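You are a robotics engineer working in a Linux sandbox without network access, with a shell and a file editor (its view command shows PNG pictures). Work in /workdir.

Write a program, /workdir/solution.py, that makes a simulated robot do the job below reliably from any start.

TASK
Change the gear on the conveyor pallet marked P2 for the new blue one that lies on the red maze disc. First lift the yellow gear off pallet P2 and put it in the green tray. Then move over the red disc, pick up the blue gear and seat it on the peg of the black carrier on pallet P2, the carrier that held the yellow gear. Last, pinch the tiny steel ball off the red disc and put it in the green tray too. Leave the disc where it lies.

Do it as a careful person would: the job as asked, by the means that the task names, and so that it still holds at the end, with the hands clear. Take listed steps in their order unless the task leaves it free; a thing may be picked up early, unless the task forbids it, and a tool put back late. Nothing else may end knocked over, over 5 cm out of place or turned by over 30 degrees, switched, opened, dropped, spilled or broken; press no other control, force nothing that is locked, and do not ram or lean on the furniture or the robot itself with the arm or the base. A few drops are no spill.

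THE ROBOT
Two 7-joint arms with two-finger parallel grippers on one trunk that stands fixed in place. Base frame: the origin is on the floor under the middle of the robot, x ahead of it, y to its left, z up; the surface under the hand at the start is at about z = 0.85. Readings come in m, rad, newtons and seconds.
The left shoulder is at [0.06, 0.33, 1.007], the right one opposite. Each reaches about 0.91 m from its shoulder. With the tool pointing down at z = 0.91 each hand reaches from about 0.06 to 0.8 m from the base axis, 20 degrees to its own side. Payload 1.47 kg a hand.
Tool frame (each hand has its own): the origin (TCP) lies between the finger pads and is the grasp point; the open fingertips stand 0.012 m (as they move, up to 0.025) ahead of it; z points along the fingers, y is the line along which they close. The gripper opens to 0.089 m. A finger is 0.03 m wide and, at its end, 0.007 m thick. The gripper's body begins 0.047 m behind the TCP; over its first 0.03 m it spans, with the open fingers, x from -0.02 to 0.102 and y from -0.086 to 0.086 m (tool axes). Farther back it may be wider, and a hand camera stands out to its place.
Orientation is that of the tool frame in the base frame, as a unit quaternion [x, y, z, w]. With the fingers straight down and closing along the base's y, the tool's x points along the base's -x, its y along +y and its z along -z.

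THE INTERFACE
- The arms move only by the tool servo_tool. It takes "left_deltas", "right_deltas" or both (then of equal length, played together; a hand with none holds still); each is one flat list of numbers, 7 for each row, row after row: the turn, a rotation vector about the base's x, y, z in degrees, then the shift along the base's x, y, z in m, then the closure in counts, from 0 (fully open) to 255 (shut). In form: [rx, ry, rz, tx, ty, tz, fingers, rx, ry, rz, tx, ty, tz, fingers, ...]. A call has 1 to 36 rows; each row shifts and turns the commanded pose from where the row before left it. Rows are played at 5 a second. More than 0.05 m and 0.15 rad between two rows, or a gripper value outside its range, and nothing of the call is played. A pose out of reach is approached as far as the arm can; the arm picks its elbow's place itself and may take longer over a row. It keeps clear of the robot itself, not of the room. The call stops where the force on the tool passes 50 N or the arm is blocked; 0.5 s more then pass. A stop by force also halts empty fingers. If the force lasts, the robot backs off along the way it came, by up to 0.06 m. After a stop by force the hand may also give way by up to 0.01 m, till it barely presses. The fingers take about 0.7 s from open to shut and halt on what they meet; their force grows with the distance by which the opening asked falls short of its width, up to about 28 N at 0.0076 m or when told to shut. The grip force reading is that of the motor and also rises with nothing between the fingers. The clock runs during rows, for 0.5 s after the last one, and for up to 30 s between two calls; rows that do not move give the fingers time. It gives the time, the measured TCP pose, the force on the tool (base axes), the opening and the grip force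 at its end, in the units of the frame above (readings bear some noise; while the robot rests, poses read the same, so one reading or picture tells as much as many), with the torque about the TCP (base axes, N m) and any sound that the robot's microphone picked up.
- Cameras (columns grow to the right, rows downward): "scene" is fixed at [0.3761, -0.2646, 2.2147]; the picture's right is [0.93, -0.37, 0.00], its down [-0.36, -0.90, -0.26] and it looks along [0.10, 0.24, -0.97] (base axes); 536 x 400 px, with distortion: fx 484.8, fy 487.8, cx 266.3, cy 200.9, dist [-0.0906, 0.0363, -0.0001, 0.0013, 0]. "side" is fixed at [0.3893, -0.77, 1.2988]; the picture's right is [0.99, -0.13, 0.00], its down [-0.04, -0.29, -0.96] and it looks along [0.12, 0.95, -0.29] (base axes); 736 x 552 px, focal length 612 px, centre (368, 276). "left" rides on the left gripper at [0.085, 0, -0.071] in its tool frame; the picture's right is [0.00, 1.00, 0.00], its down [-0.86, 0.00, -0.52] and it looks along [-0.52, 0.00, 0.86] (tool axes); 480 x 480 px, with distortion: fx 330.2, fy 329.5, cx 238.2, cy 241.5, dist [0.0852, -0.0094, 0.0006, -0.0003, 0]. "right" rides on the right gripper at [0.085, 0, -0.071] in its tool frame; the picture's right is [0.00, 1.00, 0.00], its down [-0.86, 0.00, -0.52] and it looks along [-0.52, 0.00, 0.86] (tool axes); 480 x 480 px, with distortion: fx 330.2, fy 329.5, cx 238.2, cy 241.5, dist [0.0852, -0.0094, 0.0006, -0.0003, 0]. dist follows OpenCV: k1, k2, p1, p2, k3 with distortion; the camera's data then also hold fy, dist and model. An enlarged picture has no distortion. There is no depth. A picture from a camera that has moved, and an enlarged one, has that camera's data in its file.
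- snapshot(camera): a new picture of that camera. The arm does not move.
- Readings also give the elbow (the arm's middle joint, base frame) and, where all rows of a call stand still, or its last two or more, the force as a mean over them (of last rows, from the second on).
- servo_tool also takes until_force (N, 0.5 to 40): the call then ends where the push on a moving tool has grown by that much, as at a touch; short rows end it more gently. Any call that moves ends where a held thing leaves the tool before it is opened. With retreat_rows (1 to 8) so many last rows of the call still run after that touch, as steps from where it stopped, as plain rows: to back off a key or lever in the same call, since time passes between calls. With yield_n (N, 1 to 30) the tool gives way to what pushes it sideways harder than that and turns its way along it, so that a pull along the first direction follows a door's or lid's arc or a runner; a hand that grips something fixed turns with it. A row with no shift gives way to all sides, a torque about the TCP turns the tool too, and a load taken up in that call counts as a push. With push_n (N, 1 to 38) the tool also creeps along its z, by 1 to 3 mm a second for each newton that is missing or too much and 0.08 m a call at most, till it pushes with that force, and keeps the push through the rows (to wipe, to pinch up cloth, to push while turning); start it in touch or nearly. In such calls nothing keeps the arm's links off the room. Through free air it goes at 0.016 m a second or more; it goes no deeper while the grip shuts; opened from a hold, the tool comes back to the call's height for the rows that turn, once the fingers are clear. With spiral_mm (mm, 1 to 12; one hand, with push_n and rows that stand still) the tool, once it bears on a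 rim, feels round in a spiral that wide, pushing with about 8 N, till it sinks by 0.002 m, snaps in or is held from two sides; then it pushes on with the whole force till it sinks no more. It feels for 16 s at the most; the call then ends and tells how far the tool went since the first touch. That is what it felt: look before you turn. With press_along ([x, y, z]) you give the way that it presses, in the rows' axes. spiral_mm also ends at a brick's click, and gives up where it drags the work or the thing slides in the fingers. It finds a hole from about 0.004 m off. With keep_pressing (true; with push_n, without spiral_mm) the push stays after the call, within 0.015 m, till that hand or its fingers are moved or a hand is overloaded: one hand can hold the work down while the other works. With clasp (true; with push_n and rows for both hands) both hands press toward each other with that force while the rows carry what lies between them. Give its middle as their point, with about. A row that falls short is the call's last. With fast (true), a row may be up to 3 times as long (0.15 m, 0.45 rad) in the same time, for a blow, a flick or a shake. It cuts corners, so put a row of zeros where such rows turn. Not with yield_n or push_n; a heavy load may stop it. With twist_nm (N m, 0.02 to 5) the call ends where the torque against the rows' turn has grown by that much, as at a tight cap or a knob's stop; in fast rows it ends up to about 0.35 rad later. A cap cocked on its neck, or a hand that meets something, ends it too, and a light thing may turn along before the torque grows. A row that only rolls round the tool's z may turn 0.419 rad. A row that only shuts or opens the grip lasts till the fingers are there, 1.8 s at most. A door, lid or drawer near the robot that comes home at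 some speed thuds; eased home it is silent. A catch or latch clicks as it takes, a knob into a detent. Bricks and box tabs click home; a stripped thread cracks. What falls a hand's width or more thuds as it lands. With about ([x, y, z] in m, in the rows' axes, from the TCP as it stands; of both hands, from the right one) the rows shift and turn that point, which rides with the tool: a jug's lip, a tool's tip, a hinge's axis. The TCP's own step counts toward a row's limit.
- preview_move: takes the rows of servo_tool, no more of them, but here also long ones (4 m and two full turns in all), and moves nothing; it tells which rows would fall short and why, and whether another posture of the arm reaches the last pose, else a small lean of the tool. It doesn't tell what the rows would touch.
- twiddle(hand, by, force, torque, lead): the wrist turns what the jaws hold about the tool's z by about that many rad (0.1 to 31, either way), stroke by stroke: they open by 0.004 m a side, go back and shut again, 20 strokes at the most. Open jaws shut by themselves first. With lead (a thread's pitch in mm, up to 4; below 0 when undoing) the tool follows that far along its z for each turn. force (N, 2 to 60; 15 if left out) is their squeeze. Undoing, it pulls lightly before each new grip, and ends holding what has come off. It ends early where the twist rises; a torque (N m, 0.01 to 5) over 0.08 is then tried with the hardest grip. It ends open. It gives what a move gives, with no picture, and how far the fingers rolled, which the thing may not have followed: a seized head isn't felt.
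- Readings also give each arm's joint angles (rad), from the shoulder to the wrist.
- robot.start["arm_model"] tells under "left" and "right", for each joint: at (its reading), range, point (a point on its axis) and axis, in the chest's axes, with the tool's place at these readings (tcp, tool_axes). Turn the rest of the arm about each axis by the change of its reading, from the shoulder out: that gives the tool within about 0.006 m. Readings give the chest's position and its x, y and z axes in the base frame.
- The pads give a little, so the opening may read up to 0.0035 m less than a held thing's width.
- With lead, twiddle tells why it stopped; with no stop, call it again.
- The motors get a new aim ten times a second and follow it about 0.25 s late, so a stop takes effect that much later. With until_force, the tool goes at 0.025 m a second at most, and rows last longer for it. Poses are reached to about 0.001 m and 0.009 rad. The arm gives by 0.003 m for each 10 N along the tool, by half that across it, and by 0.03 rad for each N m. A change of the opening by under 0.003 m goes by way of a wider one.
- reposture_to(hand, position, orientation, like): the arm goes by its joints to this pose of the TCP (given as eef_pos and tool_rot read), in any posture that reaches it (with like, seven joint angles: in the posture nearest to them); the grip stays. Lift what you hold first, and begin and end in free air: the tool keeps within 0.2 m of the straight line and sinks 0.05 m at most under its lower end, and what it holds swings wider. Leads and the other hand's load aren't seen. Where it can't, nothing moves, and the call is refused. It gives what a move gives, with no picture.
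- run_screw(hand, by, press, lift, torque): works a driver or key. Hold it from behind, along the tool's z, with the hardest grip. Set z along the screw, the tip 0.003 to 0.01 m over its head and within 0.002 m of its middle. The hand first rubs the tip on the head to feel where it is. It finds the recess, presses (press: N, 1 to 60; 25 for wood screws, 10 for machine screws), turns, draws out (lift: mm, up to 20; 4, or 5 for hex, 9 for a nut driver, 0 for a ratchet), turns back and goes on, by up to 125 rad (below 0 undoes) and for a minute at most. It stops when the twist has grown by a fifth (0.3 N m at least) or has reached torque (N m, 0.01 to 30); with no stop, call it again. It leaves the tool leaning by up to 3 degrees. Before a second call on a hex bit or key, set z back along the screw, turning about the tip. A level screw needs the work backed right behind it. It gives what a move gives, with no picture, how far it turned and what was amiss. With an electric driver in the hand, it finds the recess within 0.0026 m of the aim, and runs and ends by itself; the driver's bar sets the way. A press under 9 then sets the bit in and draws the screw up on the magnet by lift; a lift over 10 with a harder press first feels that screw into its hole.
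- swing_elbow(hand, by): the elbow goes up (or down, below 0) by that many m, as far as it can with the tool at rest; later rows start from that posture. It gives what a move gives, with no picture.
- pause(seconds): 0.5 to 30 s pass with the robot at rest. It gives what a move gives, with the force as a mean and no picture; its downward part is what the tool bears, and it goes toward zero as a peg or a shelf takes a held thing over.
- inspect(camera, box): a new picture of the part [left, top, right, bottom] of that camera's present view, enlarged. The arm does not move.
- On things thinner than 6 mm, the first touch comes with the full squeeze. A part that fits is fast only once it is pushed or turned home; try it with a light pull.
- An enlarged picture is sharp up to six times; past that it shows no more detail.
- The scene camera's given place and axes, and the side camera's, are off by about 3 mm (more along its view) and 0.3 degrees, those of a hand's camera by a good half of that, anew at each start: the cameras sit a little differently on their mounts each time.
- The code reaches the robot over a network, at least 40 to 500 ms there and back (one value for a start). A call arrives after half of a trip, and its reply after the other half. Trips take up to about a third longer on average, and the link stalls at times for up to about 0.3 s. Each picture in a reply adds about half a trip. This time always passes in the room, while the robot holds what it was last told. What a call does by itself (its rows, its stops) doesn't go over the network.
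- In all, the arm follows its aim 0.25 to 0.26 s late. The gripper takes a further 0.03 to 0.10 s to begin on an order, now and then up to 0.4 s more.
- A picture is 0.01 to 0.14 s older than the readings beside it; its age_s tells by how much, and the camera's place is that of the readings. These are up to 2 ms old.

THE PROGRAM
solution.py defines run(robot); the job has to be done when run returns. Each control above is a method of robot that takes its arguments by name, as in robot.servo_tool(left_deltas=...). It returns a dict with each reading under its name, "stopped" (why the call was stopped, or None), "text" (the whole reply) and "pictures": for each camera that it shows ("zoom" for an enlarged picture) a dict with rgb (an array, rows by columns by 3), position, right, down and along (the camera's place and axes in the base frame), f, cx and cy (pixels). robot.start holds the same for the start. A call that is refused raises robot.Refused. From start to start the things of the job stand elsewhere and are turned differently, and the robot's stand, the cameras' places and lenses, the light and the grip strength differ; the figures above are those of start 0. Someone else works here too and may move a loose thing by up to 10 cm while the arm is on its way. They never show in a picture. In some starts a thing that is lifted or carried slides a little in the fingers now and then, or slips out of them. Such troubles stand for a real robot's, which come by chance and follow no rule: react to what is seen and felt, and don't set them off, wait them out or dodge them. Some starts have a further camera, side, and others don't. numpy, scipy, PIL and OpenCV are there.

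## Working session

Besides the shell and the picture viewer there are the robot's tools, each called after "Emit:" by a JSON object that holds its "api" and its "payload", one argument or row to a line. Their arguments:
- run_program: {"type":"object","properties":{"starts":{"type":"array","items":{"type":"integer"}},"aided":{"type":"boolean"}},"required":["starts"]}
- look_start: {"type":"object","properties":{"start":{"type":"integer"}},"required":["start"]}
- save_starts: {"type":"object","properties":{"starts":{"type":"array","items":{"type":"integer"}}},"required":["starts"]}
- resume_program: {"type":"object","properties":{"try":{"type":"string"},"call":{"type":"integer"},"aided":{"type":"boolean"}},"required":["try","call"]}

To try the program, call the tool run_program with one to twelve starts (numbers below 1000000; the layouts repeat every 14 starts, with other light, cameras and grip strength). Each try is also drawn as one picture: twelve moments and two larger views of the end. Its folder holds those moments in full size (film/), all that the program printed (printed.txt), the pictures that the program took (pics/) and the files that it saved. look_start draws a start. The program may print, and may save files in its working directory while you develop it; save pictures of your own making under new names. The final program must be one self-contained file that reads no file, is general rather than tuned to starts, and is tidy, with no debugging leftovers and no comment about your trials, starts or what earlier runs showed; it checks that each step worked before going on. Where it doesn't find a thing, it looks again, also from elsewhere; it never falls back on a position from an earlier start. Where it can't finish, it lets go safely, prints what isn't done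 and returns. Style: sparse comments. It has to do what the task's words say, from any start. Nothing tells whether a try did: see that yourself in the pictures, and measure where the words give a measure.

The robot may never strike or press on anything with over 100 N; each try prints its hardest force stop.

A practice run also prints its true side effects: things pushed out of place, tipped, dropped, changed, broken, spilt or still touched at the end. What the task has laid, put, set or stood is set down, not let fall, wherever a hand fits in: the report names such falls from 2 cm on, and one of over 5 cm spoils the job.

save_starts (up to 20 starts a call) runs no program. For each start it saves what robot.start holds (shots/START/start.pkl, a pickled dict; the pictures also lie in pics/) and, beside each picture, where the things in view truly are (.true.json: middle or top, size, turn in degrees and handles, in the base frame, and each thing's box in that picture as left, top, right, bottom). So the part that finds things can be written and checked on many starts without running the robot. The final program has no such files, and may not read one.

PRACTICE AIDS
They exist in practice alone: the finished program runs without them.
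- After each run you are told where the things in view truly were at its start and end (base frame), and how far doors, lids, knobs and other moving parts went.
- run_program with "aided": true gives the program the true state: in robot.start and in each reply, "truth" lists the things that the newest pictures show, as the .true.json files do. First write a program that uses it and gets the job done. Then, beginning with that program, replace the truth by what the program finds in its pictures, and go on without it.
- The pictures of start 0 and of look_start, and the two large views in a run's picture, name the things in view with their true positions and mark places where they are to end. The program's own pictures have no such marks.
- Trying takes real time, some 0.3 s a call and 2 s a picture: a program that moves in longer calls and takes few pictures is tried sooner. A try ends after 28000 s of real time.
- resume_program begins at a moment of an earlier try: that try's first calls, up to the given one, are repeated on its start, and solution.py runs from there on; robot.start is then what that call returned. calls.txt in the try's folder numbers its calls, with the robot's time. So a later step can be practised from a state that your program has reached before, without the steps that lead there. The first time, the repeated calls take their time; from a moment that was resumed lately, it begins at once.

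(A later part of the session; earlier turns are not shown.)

```bash
cd /workdir && cat dev/p4_job.py
```

```text
# ---------------------------------------------------------------- holding things

Load = namedtuple("Load", "part hold")
OTHER_FACE = Pose(np.zeros(3), np.diag([1.0, -1.0, -1.0]))
STEEPEST_FLAT_HOLD = 55


def opening(part):
    return min(OPEN, 2 * part.radius + (0.016 if part.teeth else 0.014))


def grip_hull(part):
    """The hull of the gripper round a part, less the fingertips' ends, which are meant to go close to the ground."""
    width = opening(part)
    return np.minimum(gripper_hull(width), [1, 1, fingertip(width) - (0.004 if part.teeth else 0.013)])


def grip_tilts(part):
    return (0, 12, 22, 30, 38, 48, 60, 75, 90) if part.teeth else (0,)


def holds(part, tilt, cramped):
    """Tool poses in a part's frame; on a gear, those in which the pads bear squarely on its teeth.

    In a cramped place a gear is taken higher up, and the ball near the pads' edge.
    """
    tip = fingertip(2 * part.radius)
    if part is BALL:
        return stack([Pose(UP * (tip - BALL_RADIUS) + aside * heading(turn), tool_axes(turn, 0))
                      for aside in ((-0.01, 0.01) if cramped else (0,)) for turn in range(0, 360, 10)])
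    cos, sin = np.cos(np.radians(tilt)), np.sin(np.radians(tilt))
    height = (0.018 if cramped else 0.006) + tip * cos + 0.015 * sin - part.height / 2
    off_palm = max(0, part.radius * sin + (part.height / 2 - height) * cos - 0.04)
    pitch = 360 / part.teeth
    turns = np.arange(0, 360, pitch / 2) if part.teeth % 2 else np.arange(pitch / 2, 360, pitch)
    poses = [Pose(UP * height - off_palm * axes[:, 2], axes) for axes in (tool_axes(turn + 90, tilt) for turn in turns)]
    return stack(poses + [OTHER_FACE.then(pose) for pose in poses])


def hold_on(thing, tool):
    """The load that a thing makes in a tool, with the face toward the hand's camera as its top."""
    hold = frame(thing).inverse().then(tool)
    return Load(thing.part, hold if hold.axes[2, 0] > hold.axes[2, 2] else OTHER_FACE.then(hold))


def placings(load, spots):
    """Tool poses that have a load at one of the spots, turned any way: flat, or leaning so that it settles flat."""
    part, hold = load
    tilt = np.arccos(np.clip(-hold.axes[2, 2], -1, 1))
    if tilt > np.radians(STEEPEST_FLAT_HOLD):
        axes = Rotation.from_rotvec(np.cross(UP, hold.axes[:, 2]) / np.sin(tilt) * (tilt - np.radians(45))).as_matrix()
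        hold = Pose(UP * (Thing(part, 0, axes, 0).half_height - part.height / 2), axes).then(hold)
    if not len(spots):
        raise Trouble(f"there is no room for the {part.name}")
    leans = [tool_axes(0, lean) @ tool_axes(0, 0) for lean in ((0,) if part.teeth else (0, -18, 18))]
    turns = [yawed(turn) @ lean for lean in leans for turn in range(0, 360, 10)]
    return stack([Pose(spot, axes) for spot in spots for axes in turns]).then(hold)


def alike(a, b):
    return np.linalg.norm(a.position - b.position) < 0.008 and turn_between(a.axes, b.axes) < 6


# ---------------------------------------------------------------- the job

ATTEMPTS = 12


class Job:
    def __init__(self, robot):
        self.robot, self.cell = robot, Cell()
        readings = dict(robot.start)
        self.arms = [Arm(robot, name, readings, self.cell) for name in ("left", "right")]
        self.placed, self.false_balls = set(), []

    def call_on(self, arm):
        """Clear the way for one arm, or for none."""
        for other in self.arms:
            if other is not arm:
                other.park()
        return arm

    # ---- finding

    def overview(self, parts):
        """Get rough places from the fixed cameras, with the arms out of the way; tells whether all were found."""
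        self.call_on(None)
        for camera in ("scene", "side"):
            if parts and camera in self.robot.start["pictures"]:
                view = View(self.robot.snapshot(camera=camera)["pictures"][camera])
                parts = [part for part in parts if not self.see_roughly(part, view)]
        return not parts

    def see_roughly(self, part, view):
        def at_level(level):
            return detect(part, view, level + part.height / 2, level + part.height / 2, *WORKSPACE)

        if part.teeth and CARRIER in self.cell:
            thing = at_level(self.cell.seat[2])
            if thing is None or self.cell.off_conveyor(thing.centre) > BENCH_BACK:
                thing = at_level(BENCH + 0.01)
        else:
            thing = at_level(BENCH + {YELLOW: CONVEYOR_ABOVE_BENCH, BLUE: DISC.height}.get(part, 0))
        if thing:
            self.cell[part] = thing
        return bool(thing)

    def viewpoint(self, arms, target, distance, like=None):
        """An arm and a pose from which its camera sees a target clear of the fingers and what they hold."""
        options = []
        for arm in arms:
            off_axis = np.radians(12 if arm.load else 27)
            aim = CAMERA + distance * np.array([-np.sin(off_axis), 0, np.cos(off_axis)])
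            turns, tilts = np.mgrid[-90:91:15, 4:45:8].reshape(2, -1)
            axes = np.array([tool_axes(arm.bearing(target) + turn, tilt) for turn, tilt in zip(turns, tilts)])
            if like is None:
                cost = ((tilts - np.degrees(off_axis)) / 15) ** 2
            else:
                axes = np.vstack([axes, [like]])
                cost = turn_between(axes, like) / 10
            poses = Pose(target - axes @ aim, axes)
            cost += arm.rate(poses, arm.hull() if arm.load else gripper_hull(OPEN), lift=False) + 2 * arm.parked
            options.append((cost.min(), arm, poses.pick(cost.argmin())))
        cost, arm, pose = min(options, key=lambda option: option[0])
        if not np.isfinite(cost):
            raise Trouble("no hand can get a view of the place")
        return arm, pose

    def look_at(self, target, distance, arms=None, like=None):
        arm, pose = self.viewpoint(arms or self.arms, target, distance, like)
        self.call_on(arm).travel(pose, 0.03)
        if not arm.load:
            arm.set_fingers(OPEN)
        return arm, arm.look()

    def see(self, part, view):
        """Update a part's place from a hand's picture; tells whether it is there."""
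        known = self.cell[part]
        if part.teeth:
            thing = see_gear(view, known)
        elif part is DISC:
            thing = see_disc(view, known)
        else:
            thing = detect(part, view, known.centre[2], known.centre[2], known.centre, 0.25, known)
        if thing is None:
            return False
        as_known = np.linalg.norm(thing.centre - known.centre) < 0.005
        if thing.support < (0.2 if not part.teeth else 0.35 if as_known else 0.5):
            return False
        self.cell[part] = thing
        return True

    def find(self, part):
        """Look at a part from close by, searching for it if it is not where it was."""
        distance = 0.14 + 1.9 * part.radius
        for search in (lambda: part in self.cell, lambda: self.overview([part]), lambda: self.sweep(part)):
            if search():
                view = self.look_at(self.cell[part].centre, distance)[1]
                if self.see(part, view):
                    return view
        raise Trouble(f"the {part.name} is not to be seen")

    def sweep(self, part):
        """Search the bench and the conveyor's near side with the hands' cameras."""
        return any(self.see_roughly(part, self.look_at(np.array([x, y, BENCH + 0.08]), 0.42)[1])
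                   for x, y in ((0.55, -0.1), (0.5, 0.2), (0.45, 0.45), (0.35, 0.05), (0.4, -0.35)))

    def find_with(self, arm, part, distance, like=None):
        """Look for the tray or the carrier past what the hand holds."""
        for farther in (0, 0.05, 0.12):
            view = self.look_at(self.cell[part].centre, distance + farther, [arm], like)[1]
            self.see_load(arm, view)
            if self.see(part, view):
                return
        raise Trouble(f"the {part.name} is not to be seen")

    def see_load(self, arm, view):
        """Measure how a gear lies in the fingers; it may have slid."""
        if arm.load.part.teeth:
            arm.load = hold_on(see_held_gear(view, arm.held()), arm.pose)

    def check_tray(self, arm, view):
        """Make sure from right above that the tray still stands where it was measured from farther off."""
        known = self.cell[TRAY]
        if self.see(TRAY, view) and apart(self.cell[TRAY].centre, known.centre) < 0.01:
            self.cell[TRAY] = known
            return
        self.find_with(arm, TRAY, 0.34)
        if YELLOW in self.placed:
            self.find_with(arm, YELLOW, 0.26)

    def see_ball(self, arm, view, radius, least):
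        """Update the ball's place from an enlarged picture of where it should be; tells whether it is there."""
        known = self.cell[BALL].centre
        places, trust = self.cell.ball_places(known, radius, 0.0004)
        centre, score = peak(ball_scores(arm.look_closely(view, known, radius + 0.015), places) * trust, places)
        if score > least:
            self.cell[BALL] = Thing(BALL, centre, yawed(0), score)
        return score > least

    def scan_for_ball(self, middle):
        """Look at an area from several sides: glare and screws under the disc's cover do not agree between them."""
        places, trust = self.cell.ball_places(middle, 0.11, 0.0007)
        for miss in self.false_balls:
            trust[np.linalg.norm(places - miss, axis=-1) < 0.006] *= 0.8
        arm, scores = self.viewpoint(self.arms, middle, 0.24)[0], []
        for turn, tilt in ((0, 27), (-70, 8), (0, 4), (70, 8), (35, 20), (-35, 36)):
            view = self.look_at(middle, 0.24, [arm], tool_axes(arm.bearing(middle) + turn, tilt))[1]
            scores.append(cv2.dilate(ball_scores(arm.look_closely(view, middle, 0.115), places), np.ones((5, 5))))
            if len(scores) > 2:
                centre, score = peak(np.sort(scores, axis=0)[-2:].mean(0) * trust, places)
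                if score > 0.5:
                    break
        return Thing(BALL, centre, yawed(0), score)

    def find_ball(self):
        """Look where the ball was last; else search the disc, the tray and the bench, nearest first."""
        if BALL in self.cell and self.see_ball(*self.look_at(self.cell[BALL].centre, 0.22), 0.03, 0.42):
            return
        self.find(DISC)
        disc, tray = self.cell[DISC], self.cell[TRAY]
        areas = [self.cell.pop(BALL).centre] if BALL in self.cell else []
        areas += [disc.centre + UP * DISC.height / 2, tray.centre - UP * TRAY.height / 2]
        areas += [spot for spot in self.cell.on_bench(disc.centre, np.arange(-0.45, 0.61, 0.15), (0.05, -0.08))
                  if abs(spot[1]) < 0.55]
        found = []
        for area in sorted(areas, key=lambda area: apart(area, areas[0])):
            found.append(self.scan_for_ball(area))
            if found[-1].support > 0.4:
                break
        ball = max(found, key=lambda ball: ball.support)
        if ball.support < 0.28:
            raise Trouble("the steel ball is not to be seen")
        self.cell[BALL] = ball

    # ---- planning

    def tray_spots(self, part, alongs, acrosses):
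        z = TRAY_FLOOR + (part.height - TRAY.height) / 2
        return frame(self.cell[TRAY]).carry(np.array([[x, y, z] for x in alongs for y in acrosses]))

    def goals(self, part):
        """Where a part's middle may end."""
        if part is BLUE:
            return [self.cell.seat + UP * BLUE.height / 2]
        if part is YELLOW:
            return self.tray_spots(YELLOW, np.linspace(-0.036, 0.036, 9), (-0.01, 0, 0.01))
        return [spot for spot in self.tray_spots(BALL, np.linspace(-0.07, 0.07, 21), (-0.016, 0, 0.016))
                if YELLOW not in self.cell or apart(spot, self.cell[YELLOW].centre) > YELLOW.radius + 0.018]

    def resting_places(self, part):
        """Free places on the bench, in line with the disc."""
        spots = self.cell.on_bench(self.cell[DISC].centre, np.arange(-0.3, 0.31, 0.04), (0, -0.04))
        others = [thing for thing in self.cell.values() if thing.part is not part]
        return [spot + UP * part.height / 2 for spot in spots
                if all(thing.outside(spot) > part.radius + 0.015 for thing in others)]

    def plan(self, part, cramped):
        """The arm and holds with which to take a part, and a place on the bench if it has to change hands or grip."""
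        ways = [(arm, tilt) for arm in self.arms for tilt in grip_tilts(part)]
        hull, grips = grip_hull(part), {tilt: holds(part, tilt, cramped) for tilt in grip_tilts(part)}

        def taking(place):
            return np.array([arm.rate(place.then(grips[tilt]), hull, part).min() + ((tilt - 22) / 25) ** 2
                             for arm, tilt in ways])

        def leaving(spots, wanted):
            return np.array([arm.rate(placings(Load(part, grips[tilt].pick(0)), spots), hull, part).min()
                             if want else np.inf for (arm, tilt), want in zip(ways, wanted)])

        first = taking(frame(self.cell[part]))
        last = leaving(self.goals(part), [tilt < STEEPEST_FLAT_HOLD for _, tilt in ways])
        options = [(first + last, 0.0, None)]
        if (first + last).min() > 8:
            for spot in self.resting_places(part):
                onward = 4 + (taking(Pose(spot, yawed(0))) + last).min()
                options.append((first + leaving([spot], np.isfinite(first)), onward, spot))
        costs, onward, spot = min(options, key=lambda option: option[0].min() + option[1])
        arm, tilt = ways[costs.argmin()]
        return (arm, grips[tilt], spot) if np.isfinite(costs.min() + onward) else None

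    # ---- handling

    def home_in(self, arm, aim, height):
        """Hover over the pose that `aim` gives, until a picture from there bears it out."""
        goal = aim(None, None)
        for _ in range(5):
            arm.travel(goal.backed(height))
            goal, before = aim(arm.look(), goal), goal
            if alike(goal, before):
                return goal
        raise Trouble("the goal does not stay put")

    def take_gear(self, arm, part, grips):
        def aim(view, like):
            if view and not self.see(part, view):
                raise arm.blocked(like, f"does not see the {part.name} under it")
            return arm.choose(frame(self.cell[part]).then(grips), grip_hull(part), part, like)

        above = self.cell[part].half_height + 0.0195
        self.call_on(arm).set_fingers(OPEN)
        grasp = self.home_in(arm, aim, above + 0.021)
        arm.line_up(grasp.backed(above), 0.003)
        grasp, before = aim(arm.look(), grasp), grasp
        if not alike(grasp, before):
            raise Trouble(f"the {part.name} has moved")
        arm.set_fingers(opening(part))
        arm.settle(grasp.backed(above), 0.0012)
        if arm.lower(grasp, 6) and arm.pose.position[2] > grasp.position[2] + 0.005:
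            raise arm.blocked(grasp, f"came down on the {part.name}")
        arm.set_fingers(0)
        if abs(arm.width - 1.9 * part.radius) > 0.008:
            raise arm.blocked(grasp, f"missed the {part.name}")
        arm.load = hold_on(self.cell.pop(part), arm.pose)
        arm.rise(PEG_HEIGHT + 0.01)
        self.see_load(arm, arm.look())

    def take_ball(self, arm, grips):
        def doubt(pinch, reason):
            self.false_balls.append(self.cell.pop(BALL).centre)
            return arm.blocked(pinch, reason)

        def aim(view, like):
            if view and not self.see_ball(arm, view, 0.007, 0.28):
                raise doubt(like, "does not see the steel ball under it")
            return arm.choose(frame(self.cell[BALL]).then(grips), grip_hull(BALL), BALL, like)

        self.call_on(arm).set_fingers(opening(BALL))
        pinch = self.home_in(arm, aim, 0.035)
        arm.line_up(pinch.raised(0.014), 0.0012)
        if not arm.lower(pinch.raised(-0.01), 3, 0.002) or arm.pose.position[2] > pinch.position[2] + 0.006:
            raise arm.blocked(pinch, "did not come down beside the steel ball")
        arm.set_fingers(0)
        if abs(arm.width - 2 * BALL_RADIUS) > BALL_RADIUS:
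            raise doubt(pinch, "missed the steel ball")
        arm.load = hold_on(self.cell.pop(BALL)._replace(axes=yawed(tool_turn(pinch.axes))), pinch)
        arm.rise(0.015)

    def start_of_shift(self, part, starts, shift, width):
        """Bring the hand that can best shift a part over the best of the poses to start from."""
        ends, hull = Pose(starts.position + shift, starts.axes), gripper_hull(width)
        costs = {arm: arm.rate(starts, hull, part) + arm.rate(ends, hull, part) for arm in self.arms}
        arm = min(costs, key=lambda arm: costs[arm].min())
        if not np.isfinite(costs[arm].min()):
            raise Trouble(f"no hand can get at the {part.name}")
        start = starts.pick(costs[arm].argmin())
        self.call_on(arm).set_fingers(width)
        arm.travel(start.backed(self.cell[part].top - start.position[2] + HOVER))
        return arm, start

    def draw_clear(self, part):
        """Slide a lying gear to where the fingers fit round it, with the shut fingertips' corner in its bore."""
        gear, shift = self.cell[part], self.cell.way_out(part)
        bore = gear.centre + gear.axes[:, 2] * (part.height / 2 - 0.004)
        axes = np.array([tool_axes(azimuth(shift) + turn, tilt) @ yawed(roll)
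                         for turn in range(60, 301, 15) for tilt in (22, 34, 46, 54) for roll in (0, -50, 50)])
        corners = np.array([way @ [-0.013, -0.01 * way[2, 1], fingertip(0)] for way in axes])
        arm, touch = self.start_of_shift(part, Pose(bore - corners, axes), shift, 0)
        arm.line_up(touch.raised(0.012))
        if not arm.lower(touch.raised(-0.012), 3, 0.002):
            raise arm.blocked(touch, f"did not meet the {part.name}")
        arm.play(arm.path(arm.pose, Pose(arm.pose.position + shift, touch.axes), 0.004), until_force=12)
        arm.rise(0.03)

    def lift_clear(self, part):
        """Pinch a standing gear by its faces, and stand it where the fingers fit round its teeth."""
        shift, width = self.cell.way_out(part), part.height + 0.02
        grips = stack([Pose(0.012 * heading(turn), np.column_stack([-side * heading(turn + 90), side * UP, -heading(turn)]))
                       for turn in range(0, 360, 10) for side in (-1, 1)])
        arm, pinch = self.start_of_shift(part, frame(self.cell[part]).then(grips), shift, width)
        if arm.lower(pinch, 4):
            raise arm.blocked(pinch, f"came down on the {part.name}")
        arm.set_fingers(0)
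        if abs(arm.width - part.height) > 0.008:
            raise arm.blocked(pinch, f"missed the {part.name}")
        arm.rise(0.01)
        goal = Pose(pinch.position + shift, pinch.axes)
        arm.play(arm.path(arm.pose, goal.raised(0.01), 0.004), until_force=12)
        arm.lower(arm.pose.raised(-0.045), 3.5, 0.0025)
        arm.set_fingers(width)
        arm.lower(arm.pose.backed(HOVER), 20)

    def hover_with_load(self, arm, spots, height, over_tray=False):
        def aim(view, like):
            if view:
                self.see_load(arm, view)
                if over_tray:
                    self.check_tray(arm, view)
            return arm.choose(placings(arm.load, spots()), grip_hull(arm.load.part), like=like)

        return self.home_in(arm, aim, height)

    def set_down(self, arm, spots, in_tray=False):
        goal = self.hover_with_load(arm, spots, TRAY.height + ROOM_TO_TRAVEL if in_tray else 0.04, in_tray)
        arm.line_up(goal.raised(0.015), 0.003)
        if not arm.lower(goal.raised(-0.015), 3.5, 0.0025) or arm.pose.position[2] > goal.position[2] + 0.014:
            raise arm.blocked(goal, f"could not set the {arm.load.part.name} down")
        arm.let_go(opening(arm.load.part))

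    def seat(self, arm):
        def seated():
            return arm.pose.position[2] < goal.position[2] + PEG_HEIGHT / 2

        hover = PEG_HEIGHT + ROOM_TO_TRAVEL + 0.003
        for _ in range(2):
            goal = arm.choose(placings(arm.load, self.goals(BLUE)), grip_hull(BLUE))
            arm.travel(Pose(goal.position + hover * UP - 0.045 * heading(tool_turn(goal.axes)), goal.axes))
            view = arm.look()
            self.see_load(arm, view)
            if not self.see(CARRIER, view):
                self.find_with(arm, CARRIER, 0.21, goal.axes)
            goal = self.hover_with_load(arm, lambda: self.goals(BLUE), hover)
            arm.line_up(goal.raised(PEG_HEIGHT + 0.005), 0.0009)
            if arm.lower(goal.raised(-0.01), 6, 0.003) and not seated():
                arm.feel_for_hole()
            if seated():
                return arm.let_go(opening(BLUE))
            arm.rise(0.02)
        raise arm.blocked(goal, "does not get the blue gear onto the peg")

    def move(self, part):
        """Bring a part from wherever it lies to its place, and look at it there."""
        for _ in range(5):
            if part is BALL:
                self.find_ball()
            else:
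                self.find(part)
            if part in self.placed and self.in_place(part):
                return
            self.placed.discard(part)
            thing = self.cell[part]
            if self.cell[TRAY].outside(thing.centre) < part.radius:
                self.find(TRAY)
            can_shift, lying = part.teeth and thing.foot < BENCH + 0.04, thing.lean < 45
            under_brackets = self.cell.off_conveyor(thing.centre) < BRACKET_REACH + part.radius + 0.005
            plan = None if can_shift and lying and under_brackets else self.plan(part, cramped=False)
            if plan is None and can_shift:
                (self.draw_clear if lying else self.lift_clear)(part)
                continue
            plan = plan or self.plan(part, cramped=True)
            if plan is None:
                raise Trouble(f"no hand can bring the {part.name} to its place")
            arm, grips, rest = plan
            if part is BALL:
                self.take_ball(arm, grips)
            else:
                self.take_gear(arm, part, grips)
            if rest is not None:
                self.set_down(arm, lambda: [rest])
                continue
            if part is BLUE:
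                self.seat(arm)
            else:
                self.set_down(arm, lambda: self.goals(part), in_tray=True)
            self.placed.add(part)
        raise Trouble(f"the {part.name} does not come to rest in its place")

    # ---- checking

    def in_tray(self, part):
        tray, centre = self.cell[TRAY], self.cell[part].centre
        return tray.outside(centre) < -TRAY_WALL and centre[2] < tray.top - 0.015

    def in_place(self, part):
        thing, seat = self.cell[part], self.cell.seat
        if part is BLUE:
            return apart(thing.centre, seat) < 0.008 and abs(thing.foot - seat[2]) < 0.008 and thing.lean < 6
        return self.in_tray(part) and thing.lean < 6

    # ---- the steps

    def survey(self):
        self.overview([YELLOW, BLUE, TRAY, DISC])
        self.find(TRAY)
        view = self.find(YELLOW)
        seat = self.cell[YELLOW].centre - UP * YELLOW.height / 2
        self.cell[CARRIER] = Thing(CARRIER, seat - UP * CARRIER.height / 2, yawed(carrier_direction(view, seat)), 0)
        for part in (DISC, BLUE):
            if part not in self.cell:
                self.find(part)

    def fit_blue(self):
        if BLUE not in self.placed:
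            self.find(DISC)
        self.move(BLUE)

    def finish(self):
        """Clear the hands, and look once more at whatever no longer seems to be where it was left."""
        left = dict(self.cell)
        self.overview([YELLOW, BLUE])
        for part in (YELLOW, BLUE):
            if part not in self.placed or apart(self.cell[part].centre, left[part].centre) > 0.04:
                self.move(part)
        self.call_on(None)

    def free_hands(self):
        for arm in self.arms:
            if arm.load:
                self.set_down(arm, lambda: self.resting_places(arm.load.part))
            else:
                arm.set_fingers(min(OPEN, arm.width + 0.016))

    def withdraw(self):
        self.free_hands()
        self.call_on(None)

    def do(self, step):
        """Carry out a step, trying again after setbacks; tells whether it worked."""
        for attempt in range(ATTEMPTS):
            try:
                if attempt:
                    self.free_hands()
                step()
                return True
            except (Trouble, ValueError, self.robot.Refused) as trouble:
                print(f"Setback: {trouble}")
        return False


def run(robot):
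    job = Job(robot)
    steps = [("find the gears, the tray and the disc", job.survey),
             ("put the yellow gear in the tray", lambda: job.move(YELLOW)),
             ("seat the blue gear on the peg", job.fit_blue),
             ("put the steel ball in the tray", lambda: job.move(BALL)),
             ("check the result with the hands clear", job.finish)]
    for index, (_, step) in enumerate(steps):
        if not job.do(step):
            job.do(job.withdraw)
            print("Not done:", "; ".join(name for name, _ in steps[index:]))
            return
```

```bash
cd /workdir && cat runs/032_start109/printed.txt | head -20; cut -c1-200 runs/032_start109/calls.txt | head -70; grep -n "ball" runs/033_start109/log.txt | head -10
```

```text
Setback: the yellow gear slipped out of the right hand
Setback: no hand can bring the yellow gear to its place
Setback: no hand can bring the yellow gear to its place
Setback: no hand can bring the yellow gear to its place
Setback: no hand can bring the yellow gear to its place
Setback: no hand can bring the yellow gear to its place
Setback: no hand can bring the yellow gear to its place
Setback: no hand can bring the yellow gear to its place
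Setback: no hand can bring the yellow gear to its place
Setback: no hand can bring the yellow gear to its place
Setback: no hand can bring the yellow gear to its place
Setback: no hand can bring the yellow gear to its place
Not done: put the yellow gear in the tray; seat the blue gear on the peg; put the steel ball in the tray; check the result with the hands clear
1 7.4 s servo_tool
2 11.6 s servo_tool
3 11.7 s snapshot
4 17.8 s servo_tool
5 17.8 s snapshot
6 21.4 s servo_tool
7 21.4 s snapshot
8 22.7 s servo_tool
9 22.8 s snapshot
10 32.8 s servo_tool
11 38.8 s servo_tool
12 38.9 s snapshot
13 40.4 s servo_tool
14 41.8 s servo_tool
15 41.8 s snapshot
16 44.8 s servo_tool
17 46.2 s servo_tool
18 48.2 s servo_tool
19 48.3 s snapshot
20 51.5 s servo_tool
21 52.9 s servo_tool
22 54.4 s servo_tool
23 55.7 s servo_tool
24 55.8 s snapshot
25 60.3 s servo_tool
26 60.4 s snapshot
27 68.8 s servo_tool
28 68.9 s snapshot
29 87.1 s servo_tool
30 87.2 s snapshot
31 94.1 s servo_tool
32 94.2 s snapshot
33 102.0 s servo_tool
34 102.0 s snapshot
35 109.9 s servo_tool
36 110.0 s snapshot
37 116.8 s servo_tool
38 116.8 s snapshot
39 123.3 s servo_tool
40 123.4 s snapshot
41 130.6 s servo_tool
42 130.7 s snapshot
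43 137.7 s servo_tool
44 137.8 s snapshot
45 144.4 s servo_tool
46 144.5 s snapshot
47 151.5 s servo_tool
48 151.6 s snapshot
49 161.5 s servo_tool
146:PLAN steel ball ('left', 0, None) 0.3s
152: ball False [0.3, -0.031, 0.854] err [-79.5, -28.4, -24.0] sup 0.57 0.1s
153:TROUBLE the left hand does not see the steel ball under it
178:PLAN steel ball None 0.5s
179:PLAN steel ball ('left', 0, None) 0.8s
184: ball False [0.539, -0.021, 0.854] err [158.8, -17.8, -24.0] sup 0.44 0.2s
185:TROUBLE the left hand does not see the steel ball under it
210:PLAN steel ball None 0.5s
211:PLAN steel ball None 0.5s
212:TROUBLE no hand can bring the steel ball to its place
```

View /workdir/runs/033_start109/film.png

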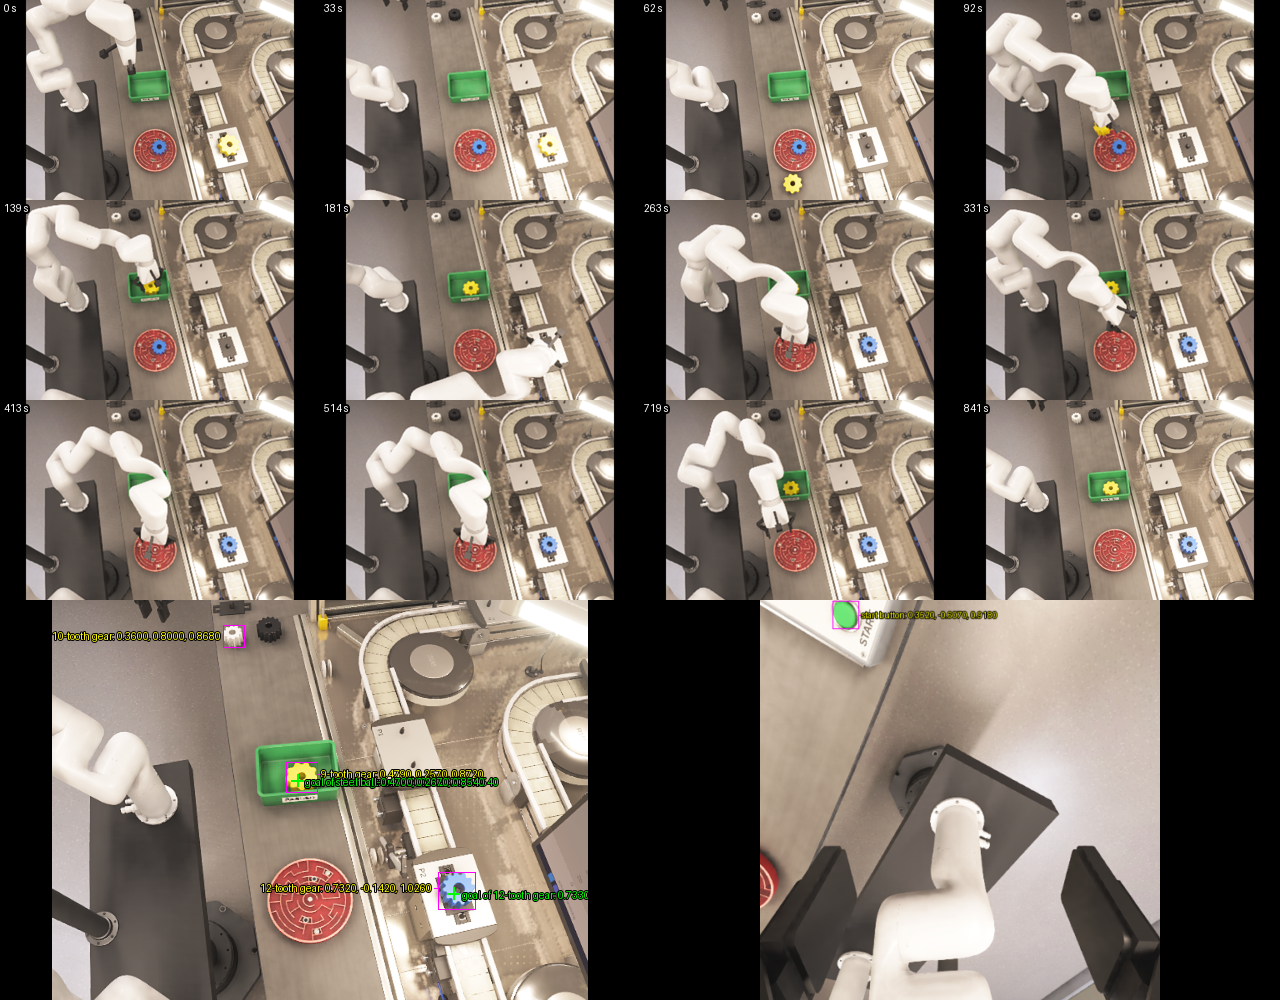

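```bash
cd /workdir && cat dev/p3_motion.py
```

```text
# ---------------------------------------------------------------- the cell and the arms

OPEN = 0.089
WIDTHS, CLOSURES = (0, 0.006, 0.019, 0.037, 0.054, 0.072, OPEN), (255, 240, 200, 150, 100, 50, 0)
ROOM_TO_TRAVEL = 0.027
HOVER = 0.055
CAMERA = np.array([0.085, 0.0, -0.071])
SHOULDER, SHOULDER_RADIUS = np.array([0.06, 0.33, 1.007]), 0.1
UPPER_ARM, FOREARM, WRIST_OFFSET, HAND = 0.297, 0.351, 0.076, 0.247


class Pose(namedtuple("Pose", "position axes")):
    """A frame, or a stack of frames."""

    def raised(self, height):
        return Pose(self.position + np.multiply.outer(height, UP), self.axes)

    def backed(self, distance):
        """A tool pose moved upward in the plane between its fingers."""
        way = UP - self.axes[:, 1] * self.axes[2, 1]
        return Pose(self.position + distance * way / np.linalg.norm(way), self.axes)

    def carry(self, points):
        return self.position[..., None, :] + points @ np.swapaxes(self.axes, -1, -2)

    def then(self, inner):
        return Pose(self.position + (self.axes @ inner.position[..., None])[..., 0], self.axes @ inner.axes)

    def inverse(self):
        return Pose(-self.position @ self.axes, self.axes.T)

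    def pick(self, index):
        return Pose(self.position[index], self.axes[index])


def stack(poses):
    return Pose(*(np.array(column) for column in zip(*poses)))


def frame(thing):
    return Pose(thing.centre, thing.axes)


def turn_between(a, b):
    return np.degrees(Rotation.from_matrix(a @ np.swapaxes(b, -1, -2)).magnitude())


def tool_axes(turn, tilt):
    """Fingers down, leaning by `tilt` toward the heading `turn`, which is the camera's side."""
    cos, sin = np.cos(np.radians(tilt)), np.sin(np.radians(tilt))
    return yawed(turn) @ np.array([[cos, 0, sin], [0, -1, 0], [sin, 0, -cos]])


def tool_turn(axes):
    return np.degrees(np.arctan2(axes[..., 0, 1], -axes[..., 1, 1]))


def fingertip(width):
    """How far ahead of the TCP the fingers end at an opening."""
    return np.sqrt(0.055 ** 2 - (width / 2 - 0.009) ** 2) - 0.03


def gripper_hull(width):
    """Points on the gripper's outside, in the tool frame."""
    finger = [(0, 0), (0.007, 0), (0.014, 0.01), (0.014, 0.02), (0.015, 0.03), (0.018, 0.04), (0.027, 0.048),
              (0.036, 0.056), (0.045, 0.064), (0.048, 0.075)]
    body = [(0.044, -0.025, 0.025, 0.052), (0.062, 0.075, 0.111, 0.02), (0.08, -0.059, -0.03, 0.018),
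            (0.08, -0.03, 0.03, 0.052), (0.12, -0.059, 0.111, 0.02), (0.18, -0.05, 0.05, 0.05)]
    points = [(x, sign * (width / 2 + out), fingertip(width) - back)
              for out, back in finger for sign in (-1, 1) for x in (-0.015, 0, 0.015)]
    points += [(x, y, -back) for back, near, far, half in body
               for x in np.linspace(near, far, 4) for y in np.linspace(-half, half, 1 + int(half * 130))]
    return np.array(points)


def penalty(excess, scale):
    return (np.maximum(excess, 0) / scale) ** 2


def corner_gap(beside, above):
    return box_outline(np.maximum(beside + 1, 0), np.maximum(above + 1, 0), 1, 1)


class Cell(dict):
    """What stands where, by part."""

    @property
    def seat(self):
        return self[CARRIER].centre + UP * CARRIER.height / 2

    @property
    def inward(self):
        """The level direction from the conveyor toward the robot."""
        across = self[CARRIER].axes[:, 1]
        return -across * np.sign(across @ self.seat)

    def off_conveyor(self, points):
        return (points - self.seat) @ self.inward

    def on_bench(self, origin, alongs, outs):
        """Points on the bench, so far from an origin along the conveyor and away from it."""
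        left = np.cross(self.inward, UP)
        return [origin * [1, 1, 0] + UP * BENCH + along * left + out * self.inward for along in alongs for out in outs]

    def landing(self, point, part):
        """The nearest spot of bare bench in front of a point on the conveyor."""
        out = BRACKET_REACH + ROOM_TO_TRAVEL + YELLOW.radius + 0.015 - self.off_conveyor(point)
        spots = self.on_bench(point, (0, -0.02, 0.02, -0.04, 0.04, -0.06, 0.06), [out])
        return next((spot for spot in spots if self[DISC].outside(spot) > part.radius), spots[0])

    def way_out(self, part):
        """The short level shift that takes a part farthest from the things and edges around it."""
        shifts = np.array([length * heading(turn) for length in (0.02, 0.04, 0.06) for turn in range(0, 360, 15)])
        points = self[part].centre + shifts
        out = self.off_conveyor(points)
        gaps = [np.abs(thing.outside(points)) for thing in self.values() if thing.part is not part and thing.lean < 45]
        return shifts[np.min(gaps + [out - PALLET_HALF_WIDTH, BENCH_FRONT - out], axis=0).argmax()]

    def note_fall(self, part, point):
        """Expect a thing that fell from a point on whatever lies below."""
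        if self.off_conveyor(point) < PALLET_HALF_WIDTH:
            ground = self.seat[2]
        else:
            ground = self[DISC].top if self[DISC].outside(point) < 0 else BENCH
        self[part] = Thing(part, np.array([*point[:2], ground + part.height / 2]), yawed(0), 0)

    def ball_places(self, middle, radius, step):
        """A grid of places where the ball could rest, and how far a pale spot can be trusted at each."""
        x, y = np.mgrid[-radius:radius:step, -radius:radius:step]
        places = np.stack([middle[0] + x, middle[1] + y, np.full_like(x, BENCH + BALL_RADIUS)], -1)
        off_disc, off_tray = self[DISC].outside(places), self[TRAY].outside(places)
        trust = 1.0 * (self.off_conveyor(places) > BENCH_BACK) * (np.minimum(off_disc, off_tray) > 0.008)
        on_disc, in_tray = off_disc < 0.002, off_tray < -TRAY_WALL
        places[on_disc, 2], trust[on_disc] = self[DISC].top + BALL_RADIUS, 0.55
        places[in_tray, 2] = BENCH + TRAY_FLOOR + BALL_RADIUS
        trust[in_tray] = np.where(off_tray[in_tray] < -3 * TRAY_WALL, 1.0, 0.55)
        return places, trust * (np.hypot(x, y) < radius)

    def clearance(self, points, without=None):
        """The least distance from each set of points to the things around."""
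        z = points[..., 2]
        from_shoulder = np.hypot(points[..., 0] - SHOULDER[0], np.abs(points[..., 1]) - SHOULDER[1])
        gaps = [z - BENCH, corner_gap(from_shoulder - SHOULDER_RADIUS, z - SHOULDER[2] - 0.1)]
        for part, thing in self.items():
            if part is not without:
                beside = thing.outside(points)
                beside = np.abs(beside + TRAY_WALL / 2) - TRAY_WALL / 2 if part is TRAY else beside
                gaps.append(corner_gap(beside, np.abs((points - thing.centre) @ thing.axes[:, 2]) - part.height / 2))
        if CARRIER in self:
            along, out = (points - self.seat) @ self[CARRIER].axes[:, 0], self.off_conveyor(points)
            above = z - self.seat[2]
            gaps.append(corner_gap(np.hypot(along, out) - PEG_RADIUS, above - PEG_HEIGHT))
            gaps.append(corner_gap(np.hypot(np.abs(along) - PIN_OFFSET, out) - PIN_RADIUS, above - PIN_HEIGHT))
            past_end = np.abs(along) - PALLET_HALF_LENGTH
            gaps.append(corner_gap(np.maximum(out - PALLET_HALF_WIDTH, past_end), above + 0.004))
            gaps.append(corner_gap(np.maximum(out - PALLET_HALF_WIDTH, PALLET_GAP - past_end), above - PIN_HEIGHT))
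            gaps.append(corner_gap(out - PALLET_HALF_WIDTH, above + TRACK_BELOW_SEAT))
            fittings = np.minimum(corner_gap(out - BRACKET_REACH, above + 0.004),
                                  corner_gap(out - BENCH_BACK, z - BENCH - 0.05))
            gaps.append(np.maximum(fittings, 0.007))
        return np.min(gaps, axis=(0, -1))


class Arm:
    """One arm with its gripper and camera. `load` is the held part, with the tool's pose in its frame."""

    def __init__(self, robot, name, readings, cell):
        self.robot, self.name, self.readings, self.cell = robot, name, readings, cell
        self.side = 1 if name == "left" else -1
        self.shoulder = SHOULDER * [1, self.side, 1]
        self.closure, self.load, self.parked = 0, None, False
        self.fingertip_errors, self.dead_ends = [], []

    @property
    def pose(self):
        return Pose(np.array(self.readings[f"{self.name}_eef_pos"]),
                    Rotation.from_quat(self.readings[f"{self.name}_tool_rot"]).as_matrix())

    @property
    def width(self):
        return self.readings[f"{self.name}_gripper_width"]

    def view_of(self, picture):
        """A picture of this hand's camera, less the mounting error that the fingertips have shown."""
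        one, other = np.median(self.fingertip_errors or [(0.0, 0.0)], axis=0)
        forward, sideways = 1.1 * (other - one), (one + other) / 2
        return View(picture, forward * np.array(picture["along"]) - sideways * self.pose.axes[:, 1])

    def look(self):
        picture = self.robot.snapshot(camera=self.name)["pictures"][self.name]
        if self.width > OPEN - 0.002:
            errors = fingertip_errors(View(picture), *self.pose, self.width)
            if np.isfinite(errors).all():
                self.fingertip_errors.append(errors)
        return self.view_of(picture)

    def look_closely(self, view, target, radius):
        """An enlarged picture of what lies within `radius` of a point of the present view."""
        size = view.rgb.shape[0]
        half = int(np.clip(radius * view.scale(target), size / 12, size / 2))
        x, y = np.clip(view.project(target), half, size - half).astype(int).tolist()
        reply = self.robot.inspect(camera=self.name, box=[x - half, y - half, x + half, y + half])
        return self.view_of(reply["pictures"]["zoom"])

    def bearing(self, position):
        return azimuth((position - self.shoulder).T)

    def strain(self, poses):
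        """How awkward tool poses are for the arm; infinite where it cannot take them."""
        down = poses.axes[..., 2]
        arm = poses.position - HAND * down - self.shoulder
        across = arm - down * np.sum(arm * down, -1, keepdims=True)
        wrist = arm - WRIST_OFFSET * across / np.linalg.norm(across, axis=-1, keepdims=True)
        span = np.linalg.norm(wrist, axis=-1)
        bearing = self.bearing(poses.position)
        roll = wrap(tool_turn(poses.axes) - bearing)
        lean = (down[..., 0] + 1j * down[..., 1]) * np.exp(-1j * np.radians(bearing))
        at_wrist = np.arccos(np.clip((FOREARM ** 2 + span ** 2 - UPPER_ARM ** 2) / (2 * FOREARM * span), -1, 1))
        bend = 78 - np.degrees(at_wrist - np.arcsin(wrist[..., 2] / span) + np.arcsin(lean.real))
        to_other_arm = np.linalg.norm((poses.position - self.shoulder * [1, -1, 1])[..., :2], axis=-1)
        cost = (penalty(span - 0.58, 0.03) + penalty(0.26 - span, 0.05) + penalty(20 - bend, 12)
                + penalty(0.22 - to_other_arm, 0.02) + (roll / 100) ** 2 + (lean.imag / 0.3) ** 2)
        in_reach = (span > 0.17) & (span < 0.636) & (to_other_arm > 0.16)
        return np.where(in_reach & (np.abs(roll) < 150) & (down[..., 2] < -0.54), cost, np.inf)

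    def rate(self, poses, hull, without=None, lift=True):
        """The cost of each pose: strain, also where the hand lifts off it, and nearness of the hull to things."""
        cost = self.strain(poses)
        if lift:
            height = np.clip(BENCH + CONVEYOR_ABOVE_BENCH - poses.position[:, 2], HOVER, 0.1)
            cost = np.maximum(cost, self.strain(poses.raised(height)))
        for pose in self.dead_ends:
            close = np.linalg.norm(poses.position - pose.position, axis=1) < 0.04
            cost += 3 * (close & (turn_between(poses.axes, pose.axes) < 15))
        possible = np.isfinite(cost)
        if possible.any():
            gap = self.cell.clearance(poses.pick(possible).carry(hull), without)
            cost[possible] += np.where(gap < 0.003, np.inf, penalty(0.013 - gap, 0.004))
        return cost

    def choose(self, poses, hull, without=None, like=None):
        """The best of some poses; `like` is one to keep to unless another is clearly better."""
        cost = self.rate(poses, hull, without)
        if like is not None:
            cost += np.minimum(turn_between(poses.axes, like.axes) / 8, 3)
            cost += np.minimum(np.linalg.norm(poses.position - like.position, axis=1) / 0.008, 3)
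        if not np.isfinite(cost.min()):
            raise Trouble(f"the {self.name} hand has no way in")
        return poses.pick(cost.argmin())

    def held(self):
        return Thing(self.load.part, *self.pose.then(self.load.hold.inverse()), 0)

    def hull(self):
        points = gripper_hull(self.width)
        if self.load:
            points = np.vstack([points, self.load.hold.inverse().carry(self.load.part.rims[:, ::9].reshape(-1, 3))])
        return points

    def play(self, poses, **options):
        """Run through tool poses, one a row; tells why the arm stopped early, if it did."""
        rows, last = [], self.pose
        for pose in poses:
            turn = Rotation.from_matrix(pose.axes @ last.axes.T).as_rotvec(degrees=True)
            rows.append([*turn, *(pose.position - last.position), self.closure])
            last = pose
        for first in range(0, len(rows), 36):
            deltas = {f"{self.name}_deltas": np.ravel(rows[first:first + 36]).tolist()}
            self.readings.update(self.robot.servo_tool(**deltas, **options))
            if self.readings["stopped"]:
                break
        return self.readings["stopped"]

    def path(self, start, goal, step):
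        """Poses from start to goal that unwind the wrist; an empty hand swings round the shoulder."""
        ends = []
        for pose in (start, goal):
            bearing, turn = self.bearing(pose.position), tool_turn(pose.axes)
            roll = wrap(turn - bearing)
            if abs(roll) > 150:
                joint = self.side * np.degrees(self.readings[f"{self.name}_joint angles"][6])
                roll = joint + wrap(roll - joint)
            ends.append([bearing, apart(pose.position, self.shoulder), pose.position[2], bearing + roll,
                         *Rotation.from_matrix(yawed(-turn) @ pose.axes @ tool_axes(0, 0).T).as_rotvec()])
        swing, out, rise, turn, *lean = np.diff(ends, axis=0)[0]
        length = np.linalg.norm([np.radians(swing) * max(ends[0][1], ends[1][1]), out, rise])
        count = int(max(length / step, np.hypot(turn, np.degrees(np.linalg.norm(lean))) / 7.5)) + 1
        line = np.linspace(start.position, goal.position, count + 1)
        return [Pose(point if self.load else self.shoulder * [1, 1, 0] + radius * heading(bearing) + z * UP,
                     yawed(turn) @ Rotation.from_rotvec(lean).as_matrix() @ tool_axes(0, 0))
                for point, (bearing, radius, z, turn, *lean) in zip(line, np.linspace(*ends, count + 1))][1:]

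    def follow(self, poses):
        stopped = self.play(poses)
        self.check_load()
        if stopped:
            raise Trouble(f"the {self.name} arm was stopped: {stopped}")

    def lowest_way(self, start, goal):
        """The two poses, over a start and over a goal, between which the hand clears everything."""
        hull, heights = self.hull(), np.arange(0, 0.3, 0.005)
        ends = []
        for pose in (start, goal):
            gaps = self.cell.clearance(pose.carry(hull) + heights[:, None, None] * UP)
            ends.append(pose.raised(heights[np.argmax(gaps >= ROOM_TO_TRAVEL)]))
        for level in min(pose.position[2] for pose in ends) + heights[::2]:
            way = [pose.raised(max(0, level - pose.position[2])) for pose in ends]
            if self.cell.clearance(stack(self.path(*way, 0.01)).carry(hull)).min() > 0.9 * ROOM_TO_TRAVEL:
                break
        return way

    def travel(self, goal, tolerance=0.01):
        """Go to a pose. A load is kept low over the bench, and crosses the conveyor's edge by the shortest way."""
        stops = [self.pose, goal]
        if self.load:
            outs = [self.cell.off_conveyor(pose.position) for pose in stops]
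            if min(outs) < PALLET_HALF_WIDTH and max(outs) > BENCH_BACK:
                inner = stops[np.argmin(outs)]
                stops.insert(1, Pose(self.cell.landing(inner.position, self.load.part), inner.axes))
        corners = [stops[0], *(pose for leg in zip(stops, stops[1:]) for pose in self.lowest_way(*leg)), goal]
        legs = [(a, b) for a, b in zip(corners, corners[1:]) if not all(map(np.allclose, a, b))]
        self.parked = False
        self.follow([pose for a, b in legs for pose in self.path(a, b, 0.035 if self.load else 0.04) + [b]])
        self.check_arrival(goal, tolerance)

    def check_arrival(self, goal, tolerance=0.01):
        if np.linalg.norm(self.pose.position - goal.position) > tolerance:
            raise self.blocked(goal, "fell short")

    def blocked(self, goal, reason):
        """Note a pose that could not be taken, so that the next try goes another way."""
        self.dead_ends.append(goal)
        return Trouble(f"the {self.name} hand {reason}")

    def settle(self, goal, tolerance):
        """Correct a small error until the hand stands over the goal."""
        for _ in range(3):
            if apart(self.pose.position, goal.position) > tolerance:
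                self.follow(self.path(self.pose, goal, 0.01))

    def lower(self, goal, force, step=0.004):
        """Go down toward a pose until something is touched; tells whether that happened."""
        touched = self.play(self.path(self.pose, goal, step), until_force=force)
        self.check_load()
        if not touched:
            self.check_arrival(goal)
        return bool(touched)

    def line_up(self, goal, tolerance=0.0012):
        """Come down to a pose in two stages, so that the second makes up for the first one's drift."""
        for stage in (goal.raised(0.012), goal):
            if self.pose.position[2] > stage.position[2] + 0.003 and self.lower(stage, 6):
                raise self.blocked(goal, "met something on its way down")
        self.settle(goal, tolerance)

    def feel_for_hole(self):
        self.play([self.pose] * 3, push_n=8, spiral_mm=6, press_along=[0, 0, -1])
        self.check_load()

    def rise(self, height):
        """Go straight up, gently, and stop where something holds the hand back."""
        goal = self.pose.raised(height)
        caught = self.play(self.path(self.pose, goal, 0.005), until_force=20)
        self.check_load()
        if caught:
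            raise Trouble(f"the {self.name} hand was held back")

    def set_fingers(self, width):
        closure = round(np.interp(width, WIDTHS, CLOSURES))
        if closure != self.closure:
            self.closure = closure
            self.play([self.pose])

    def let_go(self, width):
        """Open the fingers round a thing that stands, and leave it."""
        thing, self.load = self.held(), None
        self.cell[thing.part] = thing
        self.set_fingers(width)
        self.rise(thing.part.height)

    def check_load(self):
        if self.load and self.width < 1.7 * self.load.part.radius - 0.005:
            part, self.load = self.load.part, None
            self.cell.note_fall(part, self.pose.position)
            raise Trouble(f"the {part.name} slipped out of the {self.name} hand")

    def park(self):
        if not self.parked:
            self.travel(Pose(self.shoulder + [0.14, 0.25 * self.side, 0.2], tool_axes(60 * self.side, 0)))
            self.parked = True
```

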